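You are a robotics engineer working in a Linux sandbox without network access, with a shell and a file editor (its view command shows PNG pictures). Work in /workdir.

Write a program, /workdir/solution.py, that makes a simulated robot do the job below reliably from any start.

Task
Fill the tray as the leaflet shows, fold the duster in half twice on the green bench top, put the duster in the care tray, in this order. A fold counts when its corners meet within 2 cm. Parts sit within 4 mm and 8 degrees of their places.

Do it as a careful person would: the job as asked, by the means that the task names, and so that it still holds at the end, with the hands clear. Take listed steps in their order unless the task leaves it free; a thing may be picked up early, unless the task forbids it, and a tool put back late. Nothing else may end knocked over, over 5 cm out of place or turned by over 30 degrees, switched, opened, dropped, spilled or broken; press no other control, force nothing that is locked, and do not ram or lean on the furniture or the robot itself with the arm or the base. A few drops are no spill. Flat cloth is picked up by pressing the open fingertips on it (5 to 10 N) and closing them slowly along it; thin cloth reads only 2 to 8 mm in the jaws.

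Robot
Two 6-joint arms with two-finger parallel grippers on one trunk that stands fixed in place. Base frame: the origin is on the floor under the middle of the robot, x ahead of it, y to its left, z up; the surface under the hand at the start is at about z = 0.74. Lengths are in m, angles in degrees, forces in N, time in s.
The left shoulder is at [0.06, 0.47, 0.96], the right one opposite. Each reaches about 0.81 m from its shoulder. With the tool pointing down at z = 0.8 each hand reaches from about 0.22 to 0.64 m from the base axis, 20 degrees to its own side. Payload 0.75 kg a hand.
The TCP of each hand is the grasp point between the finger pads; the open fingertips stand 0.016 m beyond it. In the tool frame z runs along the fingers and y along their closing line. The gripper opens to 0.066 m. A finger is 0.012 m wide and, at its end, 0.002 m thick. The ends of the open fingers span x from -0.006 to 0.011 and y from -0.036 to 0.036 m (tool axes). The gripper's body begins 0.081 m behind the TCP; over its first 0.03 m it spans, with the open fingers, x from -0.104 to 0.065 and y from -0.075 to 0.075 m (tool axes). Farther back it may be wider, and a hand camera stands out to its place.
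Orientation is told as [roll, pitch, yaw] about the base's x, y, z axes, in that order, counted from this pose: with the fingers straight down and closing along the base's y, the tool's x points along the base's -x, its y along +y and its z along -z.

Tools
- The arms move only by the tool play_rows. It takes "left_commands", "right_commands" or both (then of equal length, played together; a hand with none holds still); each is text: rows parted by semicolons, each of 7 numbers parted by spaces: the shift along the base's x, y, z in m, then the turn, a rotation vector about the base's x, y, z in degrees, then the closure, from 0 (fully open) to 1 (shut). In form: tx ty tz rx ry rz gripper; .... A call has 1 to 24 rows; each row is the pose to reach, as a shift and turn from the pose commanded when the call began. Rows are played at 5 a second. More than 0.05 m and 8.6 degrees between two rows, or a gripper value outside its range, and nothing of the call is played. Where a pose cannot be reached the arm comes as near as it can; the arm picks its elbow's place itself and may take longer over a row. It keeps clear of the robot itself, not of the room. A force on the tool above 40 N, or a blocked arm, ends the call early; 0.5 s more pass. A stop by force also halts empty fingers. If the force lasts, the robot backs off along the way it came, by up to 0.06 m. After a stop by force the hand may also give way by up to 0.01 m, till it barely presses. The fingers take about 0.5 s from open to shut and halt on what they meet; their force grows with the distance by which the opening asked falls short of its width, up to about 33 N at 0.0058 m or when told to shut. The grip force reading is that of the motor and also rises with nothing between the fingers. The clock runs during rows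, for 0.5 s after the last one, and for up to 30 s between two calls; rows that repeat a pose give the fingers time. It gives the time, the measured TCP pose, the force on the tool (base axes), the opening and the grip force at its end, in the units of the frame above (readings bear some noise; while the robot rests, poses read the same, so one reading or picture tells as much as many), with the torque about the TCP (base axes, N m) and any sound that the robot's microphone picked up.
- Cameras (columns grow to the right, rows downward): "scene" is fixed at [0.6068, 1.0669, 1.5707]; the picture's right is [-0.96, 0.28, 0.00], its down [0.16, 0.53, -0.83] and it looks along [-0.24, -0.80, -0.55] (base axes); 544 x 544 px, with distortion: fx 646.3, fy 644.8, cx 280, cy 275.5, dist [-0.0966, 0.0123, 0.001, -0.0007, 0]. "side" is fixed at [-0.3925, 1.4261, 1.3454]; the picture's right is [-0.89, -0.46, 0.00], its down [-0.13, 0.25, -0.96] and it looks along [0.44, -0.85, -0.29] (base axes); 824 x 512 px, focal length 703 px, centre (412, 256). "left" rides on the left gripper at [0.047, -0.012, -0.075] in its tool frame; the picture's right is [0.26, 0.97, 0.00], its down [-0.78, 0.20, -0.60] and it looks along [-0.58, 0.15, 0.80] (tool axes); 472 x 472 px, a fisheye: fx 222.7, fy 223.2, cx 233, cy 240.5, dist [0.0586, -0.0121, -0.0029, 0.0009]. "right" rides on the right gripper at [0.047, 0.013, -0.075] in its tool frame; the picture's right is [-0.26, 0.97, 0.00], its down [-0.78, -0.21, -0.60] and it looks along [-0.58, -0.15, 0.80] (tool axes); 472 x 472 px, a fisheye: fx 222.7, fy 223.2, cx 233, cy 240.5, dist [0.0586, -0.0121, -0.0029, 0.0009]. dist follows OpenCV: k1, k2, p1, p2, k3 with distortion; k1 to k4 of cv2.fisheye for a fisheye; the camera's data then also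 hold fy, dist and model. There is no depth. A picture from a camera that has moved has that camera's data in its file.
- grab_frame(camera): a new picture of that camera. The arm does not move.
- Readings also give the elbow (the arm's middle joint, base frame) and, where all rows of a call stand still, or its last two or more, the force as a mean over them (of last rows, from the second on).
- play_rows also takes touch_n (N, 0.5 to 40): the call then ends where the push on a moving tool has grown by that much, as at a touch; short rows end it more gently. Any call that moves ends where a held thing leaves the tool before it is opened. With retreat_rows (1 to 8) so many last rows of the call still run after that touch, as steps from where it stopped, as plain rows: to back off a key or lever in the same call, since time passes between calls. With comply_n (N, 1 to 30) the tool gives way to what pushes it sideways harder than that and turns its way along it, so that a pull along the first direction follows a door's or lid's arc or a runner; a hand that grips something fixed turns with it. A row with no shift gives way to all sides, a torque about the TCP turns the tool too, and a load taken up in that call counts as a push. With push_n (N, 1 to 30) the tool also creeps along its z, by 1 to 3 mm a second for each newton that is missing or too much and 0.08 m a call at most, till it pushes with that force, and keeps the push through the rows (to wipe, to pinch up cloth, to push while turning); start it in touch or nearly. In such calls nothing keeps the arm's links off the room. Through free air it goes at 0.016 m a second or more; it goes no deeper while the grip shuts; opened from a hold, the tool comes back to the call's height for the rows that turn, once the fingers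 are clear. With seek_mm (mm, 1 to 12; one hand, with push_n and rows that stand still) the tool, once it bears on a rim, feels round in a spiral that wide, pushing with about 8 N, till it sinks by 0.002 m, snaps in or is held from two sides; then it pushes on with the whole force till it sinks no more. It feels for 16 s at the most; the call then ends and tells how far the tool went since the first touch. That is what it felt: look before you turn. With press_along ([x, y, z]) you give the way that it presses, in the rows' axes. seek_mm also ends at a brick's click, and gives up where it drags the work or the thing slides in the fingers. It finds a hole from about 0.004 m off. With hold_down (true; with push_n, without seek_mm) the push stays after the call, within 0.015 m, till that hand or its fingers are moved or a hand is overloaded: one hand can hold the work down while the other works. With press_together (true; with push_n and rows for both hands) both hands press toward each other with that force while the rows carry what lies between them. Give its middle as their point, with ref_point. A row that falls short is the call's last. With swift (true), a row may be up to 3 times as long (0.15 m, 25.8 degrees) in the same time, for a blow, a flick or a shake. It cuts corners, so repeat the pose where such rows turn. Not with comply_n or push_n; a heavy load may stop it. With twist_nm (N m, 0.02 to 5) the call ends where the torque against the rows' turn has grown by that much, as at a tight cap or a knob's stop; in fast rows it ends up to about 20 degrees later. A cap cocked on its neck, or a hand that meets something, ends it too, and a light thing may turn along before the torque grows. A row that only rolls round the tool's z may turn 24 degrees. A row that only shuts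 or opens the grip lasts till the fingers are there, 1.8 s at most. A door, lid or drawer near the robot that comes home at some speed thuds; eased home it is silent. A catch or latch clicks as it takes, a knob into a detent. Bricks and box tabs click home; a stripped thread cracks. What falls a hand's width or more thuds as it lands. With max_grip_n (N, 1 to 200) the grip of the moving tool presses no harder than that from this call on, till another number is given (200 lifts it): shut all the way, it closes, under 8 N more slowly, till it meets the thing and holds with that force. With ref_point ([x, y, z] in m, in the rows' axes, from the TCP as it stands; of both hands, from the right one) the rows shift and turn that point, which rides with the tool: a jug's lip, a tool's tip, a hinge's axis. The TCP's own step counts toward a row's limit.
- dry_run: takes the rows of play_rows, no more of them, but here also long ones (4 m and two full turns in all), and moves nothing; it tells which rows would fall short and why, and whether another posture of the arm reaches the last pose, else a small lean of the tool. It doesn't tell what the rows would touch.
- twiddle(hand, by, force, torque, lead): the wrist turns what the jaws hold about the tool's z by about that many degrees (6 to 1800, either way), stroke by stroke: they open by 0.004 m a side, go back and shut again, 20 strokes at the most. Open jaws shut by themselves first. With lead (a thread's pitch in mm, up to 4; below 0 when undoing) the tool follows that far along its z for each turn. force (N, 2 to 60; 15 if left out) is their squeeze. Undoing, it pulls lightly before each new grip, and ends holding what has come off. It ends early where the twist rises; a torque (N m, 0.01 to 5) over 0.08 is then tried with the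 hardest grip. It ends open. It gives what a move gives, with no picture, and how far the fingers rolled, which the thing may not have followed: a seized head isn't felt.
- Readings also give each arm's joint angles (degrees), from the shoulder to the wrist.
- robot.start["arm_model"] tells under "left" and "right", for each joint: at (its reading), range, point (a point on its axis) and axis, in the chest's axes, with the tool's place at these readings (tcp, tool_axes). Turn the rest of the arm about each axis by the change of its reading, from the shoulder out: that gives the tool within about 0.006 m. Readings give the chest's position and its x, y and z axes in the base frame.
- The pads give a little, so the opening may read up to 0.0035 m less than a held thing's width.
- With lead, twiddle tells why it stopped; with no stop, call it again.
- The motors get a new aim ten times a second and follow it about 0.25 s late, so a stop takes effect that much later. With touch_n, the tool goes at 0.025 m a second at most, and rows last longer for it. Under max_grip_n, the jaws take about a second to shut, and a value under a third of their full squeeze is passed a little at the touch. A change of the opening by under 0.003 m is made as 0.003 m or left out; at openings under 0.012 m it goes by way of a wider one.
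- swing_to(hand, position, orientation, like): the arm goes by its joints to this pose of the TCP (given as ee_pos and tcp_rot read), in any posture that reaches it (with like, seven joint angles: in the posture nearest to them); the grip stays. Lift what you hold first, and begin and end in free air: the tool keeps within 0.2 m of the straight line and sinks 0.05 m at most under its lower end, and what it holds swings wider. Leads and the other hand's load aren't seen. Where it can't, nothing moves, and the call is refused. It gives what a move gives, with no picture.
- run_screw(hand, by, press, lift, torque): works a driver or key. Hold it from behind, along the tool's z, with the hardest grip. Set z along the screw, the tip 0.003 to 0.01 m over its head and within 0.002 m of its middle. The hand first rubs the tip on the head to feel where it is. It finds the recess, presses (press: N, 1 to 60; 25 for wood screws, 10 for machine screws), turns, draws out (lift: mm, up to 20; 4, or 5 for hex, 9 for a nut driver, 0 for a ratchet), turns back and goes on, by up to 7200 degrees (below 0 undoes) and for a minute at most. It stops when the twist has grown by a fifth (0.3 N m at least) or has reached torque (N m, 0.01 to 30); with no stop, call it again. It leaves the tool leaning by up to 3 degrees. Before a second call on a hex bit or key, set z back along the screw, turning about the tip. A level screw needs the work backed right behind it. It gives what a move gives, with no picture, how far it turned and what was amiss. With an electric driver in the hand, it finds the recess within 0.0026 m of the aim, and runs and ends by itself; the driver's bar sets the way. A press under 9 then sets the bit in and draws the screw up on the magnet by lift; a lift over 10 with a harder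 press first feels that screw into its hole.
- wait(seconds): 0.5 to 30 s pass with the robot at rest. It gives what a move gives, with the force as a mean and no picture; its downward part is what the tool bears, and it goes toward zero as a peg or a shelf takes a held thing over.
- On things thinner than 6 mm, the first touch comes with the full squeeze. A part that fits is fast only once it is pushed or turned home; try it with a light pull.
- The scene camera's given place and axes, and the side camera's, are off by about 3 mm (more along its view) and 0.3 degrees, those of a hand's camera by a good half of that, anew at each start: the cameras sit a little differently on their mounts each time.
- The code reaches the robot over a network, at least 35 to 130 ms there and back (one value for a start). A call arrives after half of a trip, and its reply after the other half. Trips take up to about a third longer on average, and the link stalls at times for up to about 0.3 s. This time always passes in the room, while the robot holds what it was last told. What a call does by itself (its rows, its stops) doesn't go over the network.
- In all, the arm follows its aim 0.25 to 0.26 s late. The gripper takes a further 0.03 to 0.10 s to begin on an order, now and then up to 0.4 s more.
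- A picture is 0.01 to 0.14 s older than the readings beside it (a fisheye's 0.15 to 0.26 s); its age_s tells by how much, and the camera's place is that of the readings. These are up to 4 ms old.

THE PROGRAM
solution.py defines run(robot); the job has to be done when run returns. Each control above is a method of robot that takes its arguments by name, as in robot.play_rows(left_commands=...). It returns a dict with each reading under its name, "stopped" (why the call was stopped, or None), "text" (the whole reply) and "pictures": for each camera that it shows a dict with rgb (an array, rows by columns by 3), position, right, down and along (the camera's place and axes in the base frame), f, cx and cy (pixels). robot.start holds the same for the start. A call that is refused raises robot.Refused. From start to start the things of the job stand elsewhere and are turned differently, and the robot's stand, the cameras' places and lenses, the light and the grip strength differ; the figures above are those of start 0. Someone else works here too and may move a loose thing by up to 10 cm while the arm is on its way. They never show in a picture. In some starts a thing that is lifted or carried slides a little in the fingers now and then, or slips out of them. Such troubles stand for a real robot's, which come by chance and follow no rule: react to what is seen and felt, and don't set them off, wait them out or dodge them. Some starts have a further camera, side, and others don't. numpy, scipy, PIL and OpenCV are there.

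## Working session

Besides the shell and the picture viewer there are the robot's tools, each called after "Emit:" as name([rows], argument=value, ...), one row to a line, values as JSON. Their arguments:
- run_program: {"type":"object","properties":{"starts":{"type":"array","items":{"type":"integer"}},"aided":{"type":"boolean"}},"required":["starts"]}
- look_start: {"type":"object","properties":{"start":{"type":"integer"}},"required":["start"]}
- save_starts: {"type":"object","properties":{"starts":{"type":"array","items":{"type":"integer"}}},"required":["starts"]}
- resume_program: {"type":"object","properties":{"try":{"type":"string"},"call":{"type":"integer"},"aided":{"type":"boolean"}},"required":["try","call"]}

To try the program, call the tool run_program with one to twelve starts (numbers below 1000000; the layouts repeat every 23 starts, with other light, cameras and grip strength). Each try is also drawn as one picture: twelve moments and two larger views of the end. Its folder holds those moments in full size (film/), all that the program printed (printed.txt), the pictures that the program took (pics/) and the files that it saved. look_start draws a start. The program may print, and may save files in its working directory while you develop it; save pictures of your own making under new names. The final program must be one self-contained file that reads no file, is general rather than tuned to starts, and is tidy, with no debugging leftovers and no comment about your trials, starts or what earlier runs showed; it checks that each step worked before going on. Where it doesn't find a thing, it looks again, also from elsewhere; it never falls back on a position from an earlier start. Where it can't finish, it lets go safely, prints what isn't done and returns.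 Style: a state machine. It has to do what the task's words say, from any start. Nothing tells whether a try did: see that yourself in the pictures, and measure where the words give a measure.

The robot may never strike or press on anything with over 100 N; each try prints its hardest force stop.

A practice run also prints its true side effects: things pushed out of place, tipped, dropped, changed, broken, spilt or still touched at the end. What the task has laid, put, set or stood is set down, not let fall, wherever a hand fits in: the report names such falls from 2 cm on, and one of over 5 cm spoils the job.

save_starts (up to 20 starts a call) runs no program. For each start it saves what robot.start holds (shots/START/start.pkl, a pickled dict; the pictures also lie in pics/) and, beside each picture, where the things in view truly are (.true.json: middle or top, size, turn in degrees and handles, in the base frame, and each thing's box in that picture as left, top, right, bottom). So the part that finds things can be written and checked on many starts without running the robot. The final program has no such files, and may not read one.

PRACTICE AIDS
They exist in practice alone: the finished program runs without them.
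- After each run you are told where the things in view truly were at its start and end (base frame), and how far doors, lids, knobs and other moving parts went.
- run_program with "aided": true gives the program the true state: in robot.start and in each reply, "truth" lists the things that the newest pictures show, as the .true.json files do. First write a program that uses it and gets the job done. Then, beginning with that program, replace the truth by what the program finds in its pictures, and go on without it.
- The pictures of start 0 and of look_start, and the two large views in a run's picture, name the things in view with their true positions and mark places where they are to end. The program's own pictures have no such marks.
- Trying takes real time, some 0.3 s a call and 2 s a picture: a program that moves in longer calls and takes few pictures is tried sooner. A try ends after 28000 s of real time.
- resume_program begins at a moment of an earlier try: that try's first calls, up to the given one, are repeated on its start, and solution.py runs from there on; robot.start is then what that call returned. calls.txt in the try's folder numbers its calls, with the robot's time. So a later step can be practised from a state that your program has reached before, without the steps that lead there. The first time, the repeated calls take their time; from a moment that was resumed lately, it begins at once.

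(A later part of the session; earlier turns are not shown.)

```bash
cd /workdir; python dev/f3.py 094 080 | cut -c1-220
```

```text
94_101  678 pre [-145. -148.  142.  151.] [-1.  1.  1. -1.] pinched [-113. -119.  109.  117.] hang z [19.  0. 27. 19.] end x [19.  0. 24. 23.] y [6. 0. 2. 7.] z [6. 3. 2. 1.] MAX 24 [2.6 2.4]
94_102  413 pre [-146. -148.  150.  145.] [-0.  0. -0.  0.] pinched [-117. -124.  118.  116.] hang z [18.  0. 19. 19.] end x [13.  0. 16. 17.] y [ 9.  0. 13.  8.] z [2. 1. 1. 2.] MAX 21 [3.0 2.8]
94_102  722 pre [-152. -137.  142.  147.] [ 1. -1.  1. -1.] pinched [-120. -111.  108.  122.] hang z [14. 20. 14.  0.] end x [13. 16. 13.  0.] y [32. 32.  8.  0.] z [9. 7. 1. 1.] MAX 36 [3.0 3.9]
94_102  994 pre [-148. -145.  145.  148.] [-0.  0. -3.  3.] pinched [-119. -119.  112.  127.] hang z [12.  9. 12.  0.] end x [13. 10. 12.  0.] y [43. 35. 18.  0.] z [3. 5. 1. 1.] MAX 45 ] [4.1 4.6]
94_102  1176 pre [-146. -144.  142.  149.] [ 0. -0.  2. -2.] pinched [-117. -118.  113.  126.] hang z [17. 13. 20.  0.] end x [16. 14. 19.  0.] y [17. 20. 22.  0.] z [4. 3. 2. 5.] MAX 29 ] [3.0 2.8]
94_103  632 pre [-145. -148.  146.  147.] [-2.  2. -4.  4.] pinched [-121. -133.   96.   84.] hang z [17.  0. 20. 27.] end x [15.  0. 21. 28.] y [ 9.  0.  5. 11.] z [2. 1. 1. 1.] MAX 30 ] [3.2 2.7]
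94_103  899 pre [-146. -145.  148.  144.] [-1.  1.  1. -1.] pinched [-120. -120.  110.  109.] hang z [2. 2. 1. 0.] end x [0. 3. 1. 0.] y [ 5. 10.  6.  0.] z [16.  9.  1.  8.] MAX 15 [3.1 2.7]
94_103  1168 pre [-140. -150.  144.  146.] [ -2.   2. -10.  10.] pinched [-122. -132.  107.  109.] hang z [31.  0. 39. 28.] end x [27.  0. 31. 27.] y [22.  0.  6. 28.] z [6. 1. 1. 1.] MAX 39 [2.7 3.6]
94_104  1149 pre [-137. -146.  138.  145.] [ 1. -1. -3.  3.] pinched [-109. -117.  104.  110.] hang z [7. 4. 7. 0.] end x [6. 0. 7. 1.] y [0. 0. 4. 6.] z [10.  9.  1.  3.] MAX 11 ] [3.3 3.3]
94_105  606 pre [-145. -146.  148.  143.] [-1.  1.  1. -1.] pinched [-117. -129.  113.  105.] hang z [17.  0. 14. 15.] end x [17.  0. 14. 15.] y [ 9.  0. 10.  7.] z [8. 1. 1. 8.] MAX 20 ] [2.8 3.4]
94_105  847 pre [-147. -133.  141.  139.] [ 7. -7.  0. -0.] pinched [-115.  -98.  116.  115.] hang z [ 0. 20.  2.  0.] end x [ 0. 22.  4.  0.] y [11.  4.  0.  3.] z [11.  5.  1.  1.] MAX 24 [3.1 2.8]
94_105  1139 pre [-147. -147.  144.  149.] [-0.  0. -1.  1.] pinched [-111. -111.  118.  133.] hang z [22. 19. 22.  0.] end x [21. 18. 24.  0.] y [15. 14.  7.  0.] z [11.  1.  1.  2.] MAX 27 [2.8 2.8]
94_106  470 pre [-147. -148.  145.  150.] [-1.  1.  0. -0.] pinched [-116. -118.  110.  113.] hang z [2. 0. 3. 1.] end x [0. 0. 3. 1.] y [0. 3. 1. 4.] z [5. 3. 2. 1.] MAX 6 [3.0 2.7]
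94_106  671 pre [-148. -146.  145.  149.] [-6.  6. -2.  2.] pinched [-125. -114.  109.  113.] hang z [ 0. 16. 19. 22.] end x [ 0. 23. 21. 24.] y [ 0. 28.  4. 15.] z [4. 5. 1. 2.] MAX 36 [2.7 3.0]
94_106  914 pre [-139. -148.  144.  143.] [-2.  2. -2.  2.] pinched [-106. -111.  118.  115.] hang z [15.  4.  1.  0.] end x [4. 1. 2. 0.] y [ 0. 33. 15. 12.] z [7. 1. 1. 1.] MAX 34 [3.0 1.9]
94_106  1088 pre [-147. -146.  146.  147.] [-1.  1. -2.  2.] pinched [-116. -116.  111.  113.] hang z [2. 6. 2. 0.] end x [2. 1. 3. 0.] y [20.  0.  4.  7.] z [2. 4. 1. 2.] MAX 20 [3.4 2.3]
94_106  1305 pre [-145. -148.  143.  149.] [-1.  1.  0. -0.] pinched [-121. -127.  109.  117.] hang z [18.  0. 29. 12.] end x [17.  0. 27. 11.] y [10.  0. 21.  7.] z [2. 3. 3. 1.] MAX 34 [3.8 3.4]
94_107  475 pre [-144. -145.  146.  144.] [ 2. -2. -2.  2.] pinched [-117. -123.   90.   95.] hang z [11.  0. 34. 25.] end x [12.  0. 27. 25.] y [ 7.  0. 20. 14.] z [4. 1. 1. 1.] MAX 34 [3.1 3.4]
94_107  1345 pre [-140. -146.  142.  143.] [-6.  6.  0. -0.] pinched [-104. -106.  109.  113.] hang z [18. 20. 12.  0.] end x [19. 22. 12.  0.] y [14. 35. 27.  0.] z [22.  1.  1. 11.] MAX 43 [2.9 3.4]
94_108  668 pre [-146. -144.  140.  150.] [-0.  0.  2. -2.] pinched [-120. -118.  110.  124.] hang z [15. 14. 19.  0.] end x [14. 13. 16.  0.] y [19. 16. 12.  0.] z [5. 2. 2. 4.] MAX 24 [3.4 3.1]
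94_108  852 pre [-144. -147.  142.  149.] [ 1. -1. -3.  3.] pinched [-109. -110.  114.  120.] hang z [ 6.  0. 11.  3.] end x [4. 0. 9. 3.] y [7. 0. 5. 7.] z [12.  3.  1.  3.] MAX 12 ] [3.4 4.3]
94_108  1222 pre [-139. -144.  138.  145.] [-1.  1. -7.  7.] pinched [-101. -118.  106.  111.] hang z [23.  0. 15.  1.] end x [25.  0.  7.  5.] y [22.  0. 11. 14.] z [14.  5.  1.  1.] MAX 34 ] [6.8 4.7]
94_110  450 pre [-149. -145.  148.  146.] [-0.  0. -0.  0.] pinched [-122. -120.  112.  119.] hang z [14. 11. 14.  0.] end x [14. 11. 15.  0.] y [30. 25. 15.  0.] z [3. 1. 1. 6.] MAX 33 [3.4 3.4]
94_110  746 pre [-138. -151.  144.  145.] [ 3. -3. -2.  2.] pinched [-116. -130.  109.  113.] hang z [18.  0. 18. 12.] end x [19.  0. 17. 11.] y [11.  0.  6.  4.] z [16.  1.  1.  4.] MAX 27 [3.5 2.6]
94_110  1405 pre [-145. -145.  144.  147.] [-1.  1.  2. -2.] pinched [-122. -123.   97.  105.] hang z [ 5.  0. 13.  6.] end x [ 2.  0. 14.  3.] y [ 1. 11. 18.  0.] z [11.  1.  1.  1.] MAX 23 [3.7 2.4]
94_111  759 pre [-149. -137.  143.  143.] [ 3. -3.  1. -1.] pinched [-122. -113.  102.  104.] hang z [ 4. 12.  0.  2.] end x [ 4. 11.  2.  0.] y [13.  0.  9.  7.] z [15. 11.  1.  1.] MAX 16 [3.4 2.5]
080_1   215 pre [-146. -148.  146.  148.] [-0.  0. -4.  4.] pinched [-116. -117.  115.  115.] hang z [3. 0. 8. 0.] end x [ 4.  0. 17.  3.] y [1. 0. 0. 4.] z [13.  4.  1.  1.] MAX 18 ] [3.1 2.9]
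080_1   455 pre [-147. -146.  148.  146.] [ 1. -1. -0.  0.] pinched [-120. -125.  114.  114.] hang z [16.  0. 13. 13.] end x [15.  0. 14. 14.] y [ 9.  0. 14.  8.] z [13.  7.  3. 13.] MAX 20 [2.9 2.6]
080_12  272 pre [-145. -149.  147.  147.] [-0.  0. -2.  2.] pinched [-108. -110.  113.  115.] hang z [10.  3.  4.  0.] end x [6. 4. 2. 0.] y [7. 7. 5. 0.] z [5. 4. 1. 4.] MAX 9 ] [3.0 2.7]
080_18  442 pre [-146. -148.  147.  147.] [-2.  2. -1.  1.] pinched [-121. -121.  110.  121.] hang z [13. 18. 14.  0.] end x [ 9. 18. 15.  0.] y [10.  2.  7.  0.] z [5. 4. 1. 1.] MAX 18 [2.9 2.7]
080_2   354 pre [-149. -147.  147.  149.] [-2.  2. -1.  1.] pinched [-119. -118.  111.  126.] hang z [13. 13. 13.  0.] end x [13. 14. 15.  0.] y [19. 22. 18.  0.] z [3. 1. 1. 3.] MAX 26 ] [9.7 3.0]
080_22  290 pre [-148. -147.  147.  147.] [ 1. -1. -0.  0.] pinched [-118. -118.  119.  118.] hang z [4. 0. 4. 7.] end x [2. 0. 6. 5.] y [ 6.  0. 43. 39.] z [6. 5. 3. 6.] MAX 43  [10.5 7.0]
080_22  551 pre [-145. -146.  144.  147.] [-2.  2. -1.  1.] pinched [-114. -113.  110.  113.] hang z [ 2.  0. 13.  5.] end x [ 0.  0. 11.  7.] y [0. 7. 7. 5.] z [7. 6. 2. 3.] MAX 14 ] [2.7 2.5]
080_5   198 pre [-150. -145.  148.  148.] [-0.  0.  0. -0.] pinched [-121. -118.  113.  113.] hang z [ 3.  1. 11.  0.] end x [ 6.  8. 13.  0.] y [23. 25. 19.  0.] z [5. 2. 1. 1.] MAX 26 ] [2.4 5.9]
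080_5   461 pre [-145. -144.  145.  145.] [ 2. -2. -5.  5.] pinched [-118. -118.  107.  105.] hang z [0. 3. 8. 0.] end x [0. 3. 7. 4.] y [ 5.  0.  6. 11.] z [12.  9.  2.  2.] MAX 13 ] [3.2 2.4]
080_6   173 pre [-149. -146.  147.  148.] [-4.  4. -0.  0.] pinched [-118. -115.  115.  117.] hang z [11.  9. 11.  0.] end x [13. 11. 15.  0.] y [16. 18. 15.  0.] z [3. 2. 1. 6.] MAX 22 ] [3.2 2.5]
```

```bash
cd /workdir/dev; A=$(grep -h -B0 "gape" /dev/null; for s in 101 102 103 105 106 108 110; do grep "  gape" ../runs/094_start$s/log.txt | awk -v s=$s '{printf "094s%d:%d ", s, $1-1}'; done); echo $A; H=0.11 python t43.py $(echo $A | tr ' ' '\n' | grep -v "103:956\|105:900\|106:524\|106:1145\|108:917\|108:936" | head -20)
```

```text
094s101:703 094s102:436 094s102:748 094s102:1023 094s102:1203 094s103:659 094s103:927 094s103:956 094s103:1192 094s105:631 094s105:872 094s105:900 094s105:1162 094s106:495 094s106:524 094s106:695 094s106:942 094s106:1115 094s106:1145 094s106:1332 094s108:692 094s108:887 094s108:917 094s108:1258 094s110:474 094s110:769 094s110:1430
```

```bash
cd /workdir; cat dev/e37.py; ls -d runs/08[1-9]* runs/09[0-3]*; for r in 086 087 088 089 090 091 092 093; do echo == $r; ls runs/${r}_*; grep -v "come_down" runs/${r}_*/log.txt | cut -c1-170 | head -12; done
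```

```text
"""pinch trials on the strip"""
from cy import *
import json
N=int(os.path.basename(os.getcwd()).split('start')[1])
def run(robot):
    job=prepare(robot); spies(job); job.handlers[State.SURVEY](); clear(job); f=job.folding; b=job.body; f.find_front(); save(job); END[0]=950
    rnd=np.random.default_rng(N); H=f.hands; arms=b.arms; L,R=arms; out=open('trials.json','w')
    def stroke(opening,push,speed):
        for _ in range(3):
            count=min(22,int(max(abs(opening-a.width) for a in arms)/speed)+1)
            rows={a:[(a.reading,a.width+s*(opening-a.width)) for s in np.r_[np.arange(1,count+1)/count,1]] for a in arms}
            if not b.play(rows,push_n=push,press_along=DOWN): break
    def trial(T):
        leans=list(T['leans']); sides={a:f.outline.side(90*s) for a,s in f.both()}
        b.go({a:[(over((p+q)/2+UP*0.13,heading(q-p)+90,l-5),FULL_OPEN)] for (a,(p,q)),l in zip(sides.items(),(22,36))},rest=2)
        pics={a:b.picture(a) for a in arms}; T['pre']=corners().tolist(); T['i_pre']=ev.REC.n
        both=Outline(list(pics.values()))
        if both.found and both.misfit(SIDE,SIDE/2)<0.03 and not len(both.unseen): f.outline=both; sides={a:both.side(90*s) for a,s in f.both()}
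        frames=[Outline([pics[a]]).measure(*sides[a]) for a in arms]
        if any(x is None for x in frames): raise Setback('lost')
        frames[1]=frames[0]@pose([0,apply(inverse(frames[0]),frames[1][:3,3])[1],0],turn(UP*180))
        for _ in range(20):
            hands={a:over(apply(fr,[0,i,0]),heading(fr[:3,1]),l) for a,fr,i,l in zip(arms,frames,T['insets'],leans)}
            if not clash(*hands.values()): break
            leans[leans[0]>=44]+=2; leans[1]+=1
        T['used']=leans; T['frames']=[x.tolist() for x in frames]
        H.press(hands,T['open'],T['push']); T['tips0']=[fingertips(a).tolist() for a in arms]
        if T['first']:
            stroke(T['open']-0.012,T['push'],T['speed']); H.lift(arms,0.025); b.grip({a:T['open'] for a in arms})
            b.shift({a:[UP*(hands[a][2,3]-a.pos[2])*s for s in (0.5,0.8,1)] for a in arms}); H.level(arms,T['push'])
        stroke(0,T['push'],T['speed']); T['w1']=[a.width for a in arms]; T['tips1']=[fingertips(a).tolist() for a in arms]; T['force']=[a.force.tolist() for a in arms]
        b.picture(R); T['shut']=corners().tolist(); T['i_shut']=ev.REC.n
        H.lift(arms,0.03); b.grip({a:0 for a in arms},rest=0); T['w2']=[a.width for a in arms]; T['tips2']=[fingertips(a).tolist() for a in arms]
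        b.picture(R); T['lifted']=corners().tolist(); T['i_lifted']=ev.REC.n
        out.write(json.dumps(T)+'\n'); out.flush()
        b.shift({a:[UP*(hands[a][2,3]-a.pos[2])*s for s in (0.5,0.8,1)] for a in arms}); H.bear(arms,10,4); stroke(FULL_OPEN,10,0.008); H.lift(arms,0.05)
    count=0; state=State.SPREAD
    while ev.REC.clock<END[0] and count<22:
        state=go(job,state,60,[State.FOLD])
        if state is not State.FOLD: break
        if not f.folds:
            state=go(job,state,1); continue
        k=0
        while ev.REC.clock<END[0] and count<22:
            T=dict(k=k,insets=[float(rnd.choice([0.008,0.014,0.022,0.029])),float(rnd.choice([0.006,0.011,0.016,0.022,0.029]))],push=int(rnd.choice([7,12,18])),speed=float(rnd.choice([0.008,0.003])),
                   open=float(rnd.choice([0.066]*4+[0.061])),first=bool(rnd.random()<0.2),leans=[(22,36),(22,36),(40,20),(46,10)][rnd.integers(4)])
            log('TRIAL',T)
            try: trial(T)
            except (Setback,AttributeError) as e:
                log('trial setback',e); b.grip({a:FULL_OPEN for a in arms}); b.move({a:[raised(a.pose,0.13)] for a in arms}); state=State.REVIEW; break
            count+=1; k+=1; state=State.REVIEW; f.reviews=1
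            c=corners(); d=sorted(dist(c[i],c[j]) for i in range(4) for j in range(i))
            if k%6==0 or d[1]>0.03: break
    if state is State.REVIEW:
        END[0]=0; state=go(job,state,6,[State.STOW,State.PEEL,State.SPREAD])
        if f.folds==2:
            log('FORCED' if state is not State.STOW else 'ACCEPT'); state=go(job,State.STOW,4,[State.INSPECT,State.SPREAD,State.REVIEW])
    log('OVER',count)
runs/081_start6
runs/082_start6
runs/083_start6
runs/084_start24
runs/084_start25
runs/084_start26
runs/084_start27
runs/084_start28
runs/084_start29
runs/084_start30
runs/084_start31
runs/084_start32
runs/084_start33
runs/084_start34
runs/084_start35
runs/085_start36
runs/085_start37
runs/085_start38
runs/085_start39
runs/085_start40
runs/085_start41
runs/085_start42
runs/085_start43
runs/085_start44
runs/085_start45
runs/085_start46
runs/085_start47
runs/086_start36
runs/087_start36
runs/088_start36
runs/089_start36
runs/090_start36
runs/091_start36
runs/092_start36
runs/093_start36
== 086
calls.pkl
calls.txt
film
film.png
log.txt
pics
printed.txt
solution.py
3 255   TRUE look ('(235 134 742) (469 84 743) (475 -164 741) (220 -111 741)', 0.83, 0.761)
3 255    look area 0.88 stray 24 fit 25 sides [265. 291. 237. 251.] diag [348. 388.] front 230 quad [ 228. -122.  494. -173.  518.  122.  256.  143.] GAPS 
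4 255   C first 1 off [-21.   3.   1.] sides [245, 239, 248, 260]
7 261 closeup
9 264 closeup
12 270 tips [446.0206  50.0381 752.3368] aim [442.1287  53.9329 740.    ]
13 273 tips [503.8872  97.603  751.9566] end [494.375  100.5196 740.    ] [-5.7 -3.8  9.3] [2.2 2.  7. ]
== 087
calls.pkl
calls.txt
film
film.png
log.txt
pics
printed.txt
solution.py
3 254   TRUE look ('(235 134 742) (469 84 743) (475 -164 741) (220 -111 741)', 0.83, 0.761)
3 254    look area 0.88 stray 24 fit 25 sides [266. 291. 237. 251.] diag [348. 389.] front 230 quad [ 228. -121.  494. -172.  518.  122.  256.  143.] GAPS 
4 254   C first 1 off [-21.   3.   1.] sides [245, 239, 248, 260]
5 259 failed right hand out of reach, approached as far as the arm can: row 13 (row 13: the arm can't take that pose from this posture; short by 0.006 m and 0.0 degrees)
12 268   TRUE look ('(235 134 742) (469 84 743) (475 -164 741) (220 -111 741)', 0.83, 0.761)
12 268    look area 0.88 stray 23 fit 24 sides [267. 290. 237. 251.] diag [349. 388.] front 230 quad [ 228. -122.  493. -172.  519.  121.  257.  144.] GAPS 
13 268   C after 1 off [-21.   3.   1.] sides [245, 239, 248, 260]
16 270   TRUE look ('(235 134 742) (469 84 743) (475 -164 741) (220 -111 741)', 0.83, 0.761)
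16 270    look area 0.88 stray 23 fit 24 sides [267. 290. 237. 251.] diag [348. 389.] front 230 quad [ 228. -122.  492. -172.  520.  121.  257.  144.] GAPS 
17 270   C flipped 1 off [-21.   3.   1.] sides [245, 239, 248, 260]
20 276 closeup
22 279 closeup
== 088
calls.pkl
calls.txt
film
film.png
log.txt
pics
printed.txt
solution.py
3 254   TRUE look ('(235 134 742) (469 84 743) (475 -164 741) (220 -111 741)', 0.83, 0.761)
3 254    look area 0.88 stray 24 fit 25 sides [266. 291. 237. 251.] diag [348. 389.] front 230 quad [ 228. -121.  494. -172.  518.  122.  256.  143.] GAPS 
4 254   C first 1 off [-21.   3.   1.] sides [245, 239, 248, 260]
4 254    choose_pair most 268 forth
4 254 flip
5 257    press [483.  75.]-120/12 [ 455. -152.]80/12
12 271 failed spies.<locals>.<lambda>() got an unexpected keyword argument 'pace'
20 282   TRUE look ('(242 128 741) (478 92 741) (480 -162 741) (227 -117 741)', 0.83, 0.76)
20 282    look area 0.89 stray 24 fit 25 sides [271. 286. 238. 252.] diag [352. 387.] front 230 quad [ 232. -127.  502. -174.  522.  119.  260.  142.] GAPS 
21 282   C after 1 off [-17.   9.   0.] sides [245, 239, 254, 257]
24 288 closeup
26 291 closeup
== 089
calls.pkl
calls.txt
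film
film.png
log.txt
pics
printed.txt
solution.py
3 255   TRUE look ('(235 134 742) (469 84 743) (475 -164 741) (220 -111 741)', 0.83, 0.761)
3 255    look area 0.88 stray 24 fit 25 sides [265. 291. 237. 251.] diag [348. 388.] front 230 quad [ 228. -121.  494. -172.  518.  122.  256.  143.] GAPS 
4 255   C first 1 off [-21.   3.   1.] sides [245, 239, 248, 260]
4 255    choose_pair most 268 forth
4 255 flip
5 257    press [483.  76.]-120/12 [ 455. -152.]80/12
12 271    stroke 2.5 1.7
14 272   TRUE pinched ('(245 131 741) (477 83 742) (445 -155 741) (227 -118 741)', 0.76, 0.768)
14 272    pinch left 2.5 [478.  78. 748.] right 1.7 [ 453. -155.  752.] GAPS 
16 277      stop stopped in row 4 (right hand): the force on the tool changed by as much as was asked; the commanded pose now l
17 279      stop stopped in row 2 (right hand): the force on the tool changed by as much as was asked; the commanded pose now l
20 281   TRUE hanging ('(409 120 810) (425 129 1056) (434 -125 1035) (418 -124 820)', 0.09, 1.071)
== 090
calls.pkl
calls.txt
film
film.png
log.txt
pics
printed.txt
solution.py
3 254   TRUE look ('(235 134 742) (469 84 743) (475 -164 741) (220 -111 741)', 0.83, 0.761)
3 254    look area 0.88 stray 24 fit 25 sides [265. 291. 238. 251.] diag [348. 389.] front 230 quad [ 228. -122.  494. -173.  518.  122.  256.  143.] GAPS 
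4 254   C first 1 off [-21.   3.   1.] sides [245, 239, 248, 260]
4 254    choose_pair most 268 forth
4 254 flip
5 257    press [483.  75.]-120/12 [ 455. -152.]80/12
11 274    stroke 2.5 6.3
13 276   TRUE pinched ('(247 135 742) (477 79 740) (443 -148 741) (227 -115 741)', 0.77, 0.768)
13 276    pinch left 2.5 [479.  78. 750.] right 1.3 [ 453. -155.  754.] GAPS 
18 282   TRUE hanging ('(401 137 835) (428 128 1060) (422 -116 1048) (428 -112 834)', 0.09, 1.083)
18 282    stretch span 263 of 268 pull 17.2 widths 2.3 1.3 GAPS 
32 303   TRUE look ('(486 145 741) (250 155 745) (264 -78 751) (471 -108 741)', 0.72, 0.76)
== 091
calls.pkl
calls.txt
film
film.png
log.txt
pics
printed.txt
solution.py
3 254   TRUE look ('(235 134 742) (469 84 743) (475 -164 741) (220 -111 741)', 0.83, 0.761)
3 254    look area 0.88 stray 24 fit 25 sides [266. 291. 237. 251.] diag [348. 389.] front 230 quad [ 228. -121.  494. -172.  518.  122.  256.  143.] GAPS 
4 254   C first 1 off [-21.   3.   1.] sides [245, 239, 248, 260]
4 254    choose_pair most 268 forth
4 254 flip
5 257    press [483.  75.]-120/12 [ 455. -152.]80/12
14 280    stroke 3.2 6.1
16 282   TRUE pinched ('(244 130 741) (475 79 743) (445 -155 741) (227 -119 741)', 0.75, 0.769)
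16 282    pinch left 3.2 [479.  78. 749.] right 1.7 [ 452. -155.  753.] GAPS 
18 287      stop stopped in row 4 (right hand): the force on the tool changed by as much as was asked; the commanded pose now l
19 289      stop stopped in row 3 (right hand): the force on the tool changed by as much as was asked; the commanded pose now l
20 290      stop stopped in row 3 (left hand): the force on the tool changed by as much as was asked; the commanded pose now li
== 092
calls.pkl
calls.txt
film
film.png
log.txt
pics
printed.txt
solution.py
3 254   TRUE look ('(235 134 742) (469 84 743) (475 -164 741) (220 -111 741)', 0.83, 0.761)
3 254    look area 0.88 stray 24 fit 26 sides [266. 291. 237. 251.] diag [348. 388.] front 230 quad [ 227. -122.  494. -173.  518.  122.  257.  143.] GAPS 
4 254   C first 1 off [-21.   3.   1.] sides [245, 239, 248, 260]
4 254    choose_pair most 268 forth
4 254 flip
5 257    press [483.  76.]-120/12 [ 455. -152.]80/12
11 274    stroke 2.5 7.0
13 276   TRUE pinched ('(243 132 741) (478 81 751) (446 -151 741) (227 -118 741)', 0.76, 0.769)
13 276    pinch left 2.5 [479.  78. 749.] right 1.5 [ 453. -155.  754.] GAPS 
18 282   TRUE hanging ('(462 123 822) (495 129 1073) (499 -122 1041) (506 -120 831)', 0.08, 1.08)
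18 282    stretch span 261 of 268 pull 15.3 widths 2.5 1.5 GAPS 
31 302   TRUE look ('(575 151 741) (345 149 741) (401 -100 742) (583 -100 743)', 0.74, 0.761)
== 093
calls.pkl
calls.txt
film
film.png
log.txt
pics
printed.txt
solution.py
3 254   TRUE look ('(235 134 742) (469 84 743) (475 -164 741) (220 -111 741)', 0.83, 0.761)
3 254    look area 0.88 stray 24 fit 26 sides [265. 291. 238. 251.] diag [348. 389.] front 230 quad [ 228. -122.  494. -173.  518.  122.  256.  143.] GAPS 
4 254   C first 1 off [-21.   3.   1.] sides [245, 239, 248, 260]
6 260    press [343. -34.]42/12
12 278    stroke 0.0
13 279 failed the fingers missed the duster
20 288   TRUE look ('(227 120 742) (469 84 743) (481 -170 741) (210 -82 740)', 0.81, 0.762)
20 288    look area 0.87 stray 25 fit 43 sides [284. 296. 250. 210.] diag [340. 389.] front 230 quad [ 227. -105.  487. -180.  523.  123.  249.  139.] GAPS 
21 288   C after 1 off [-29.  52.   0.] sides [203, 245, 254, 285]
21 288    choose_pair most 268 forth
21 288 flip
22 290    press [485.  75.]-121/12 [ 456. -157.]78/12
```

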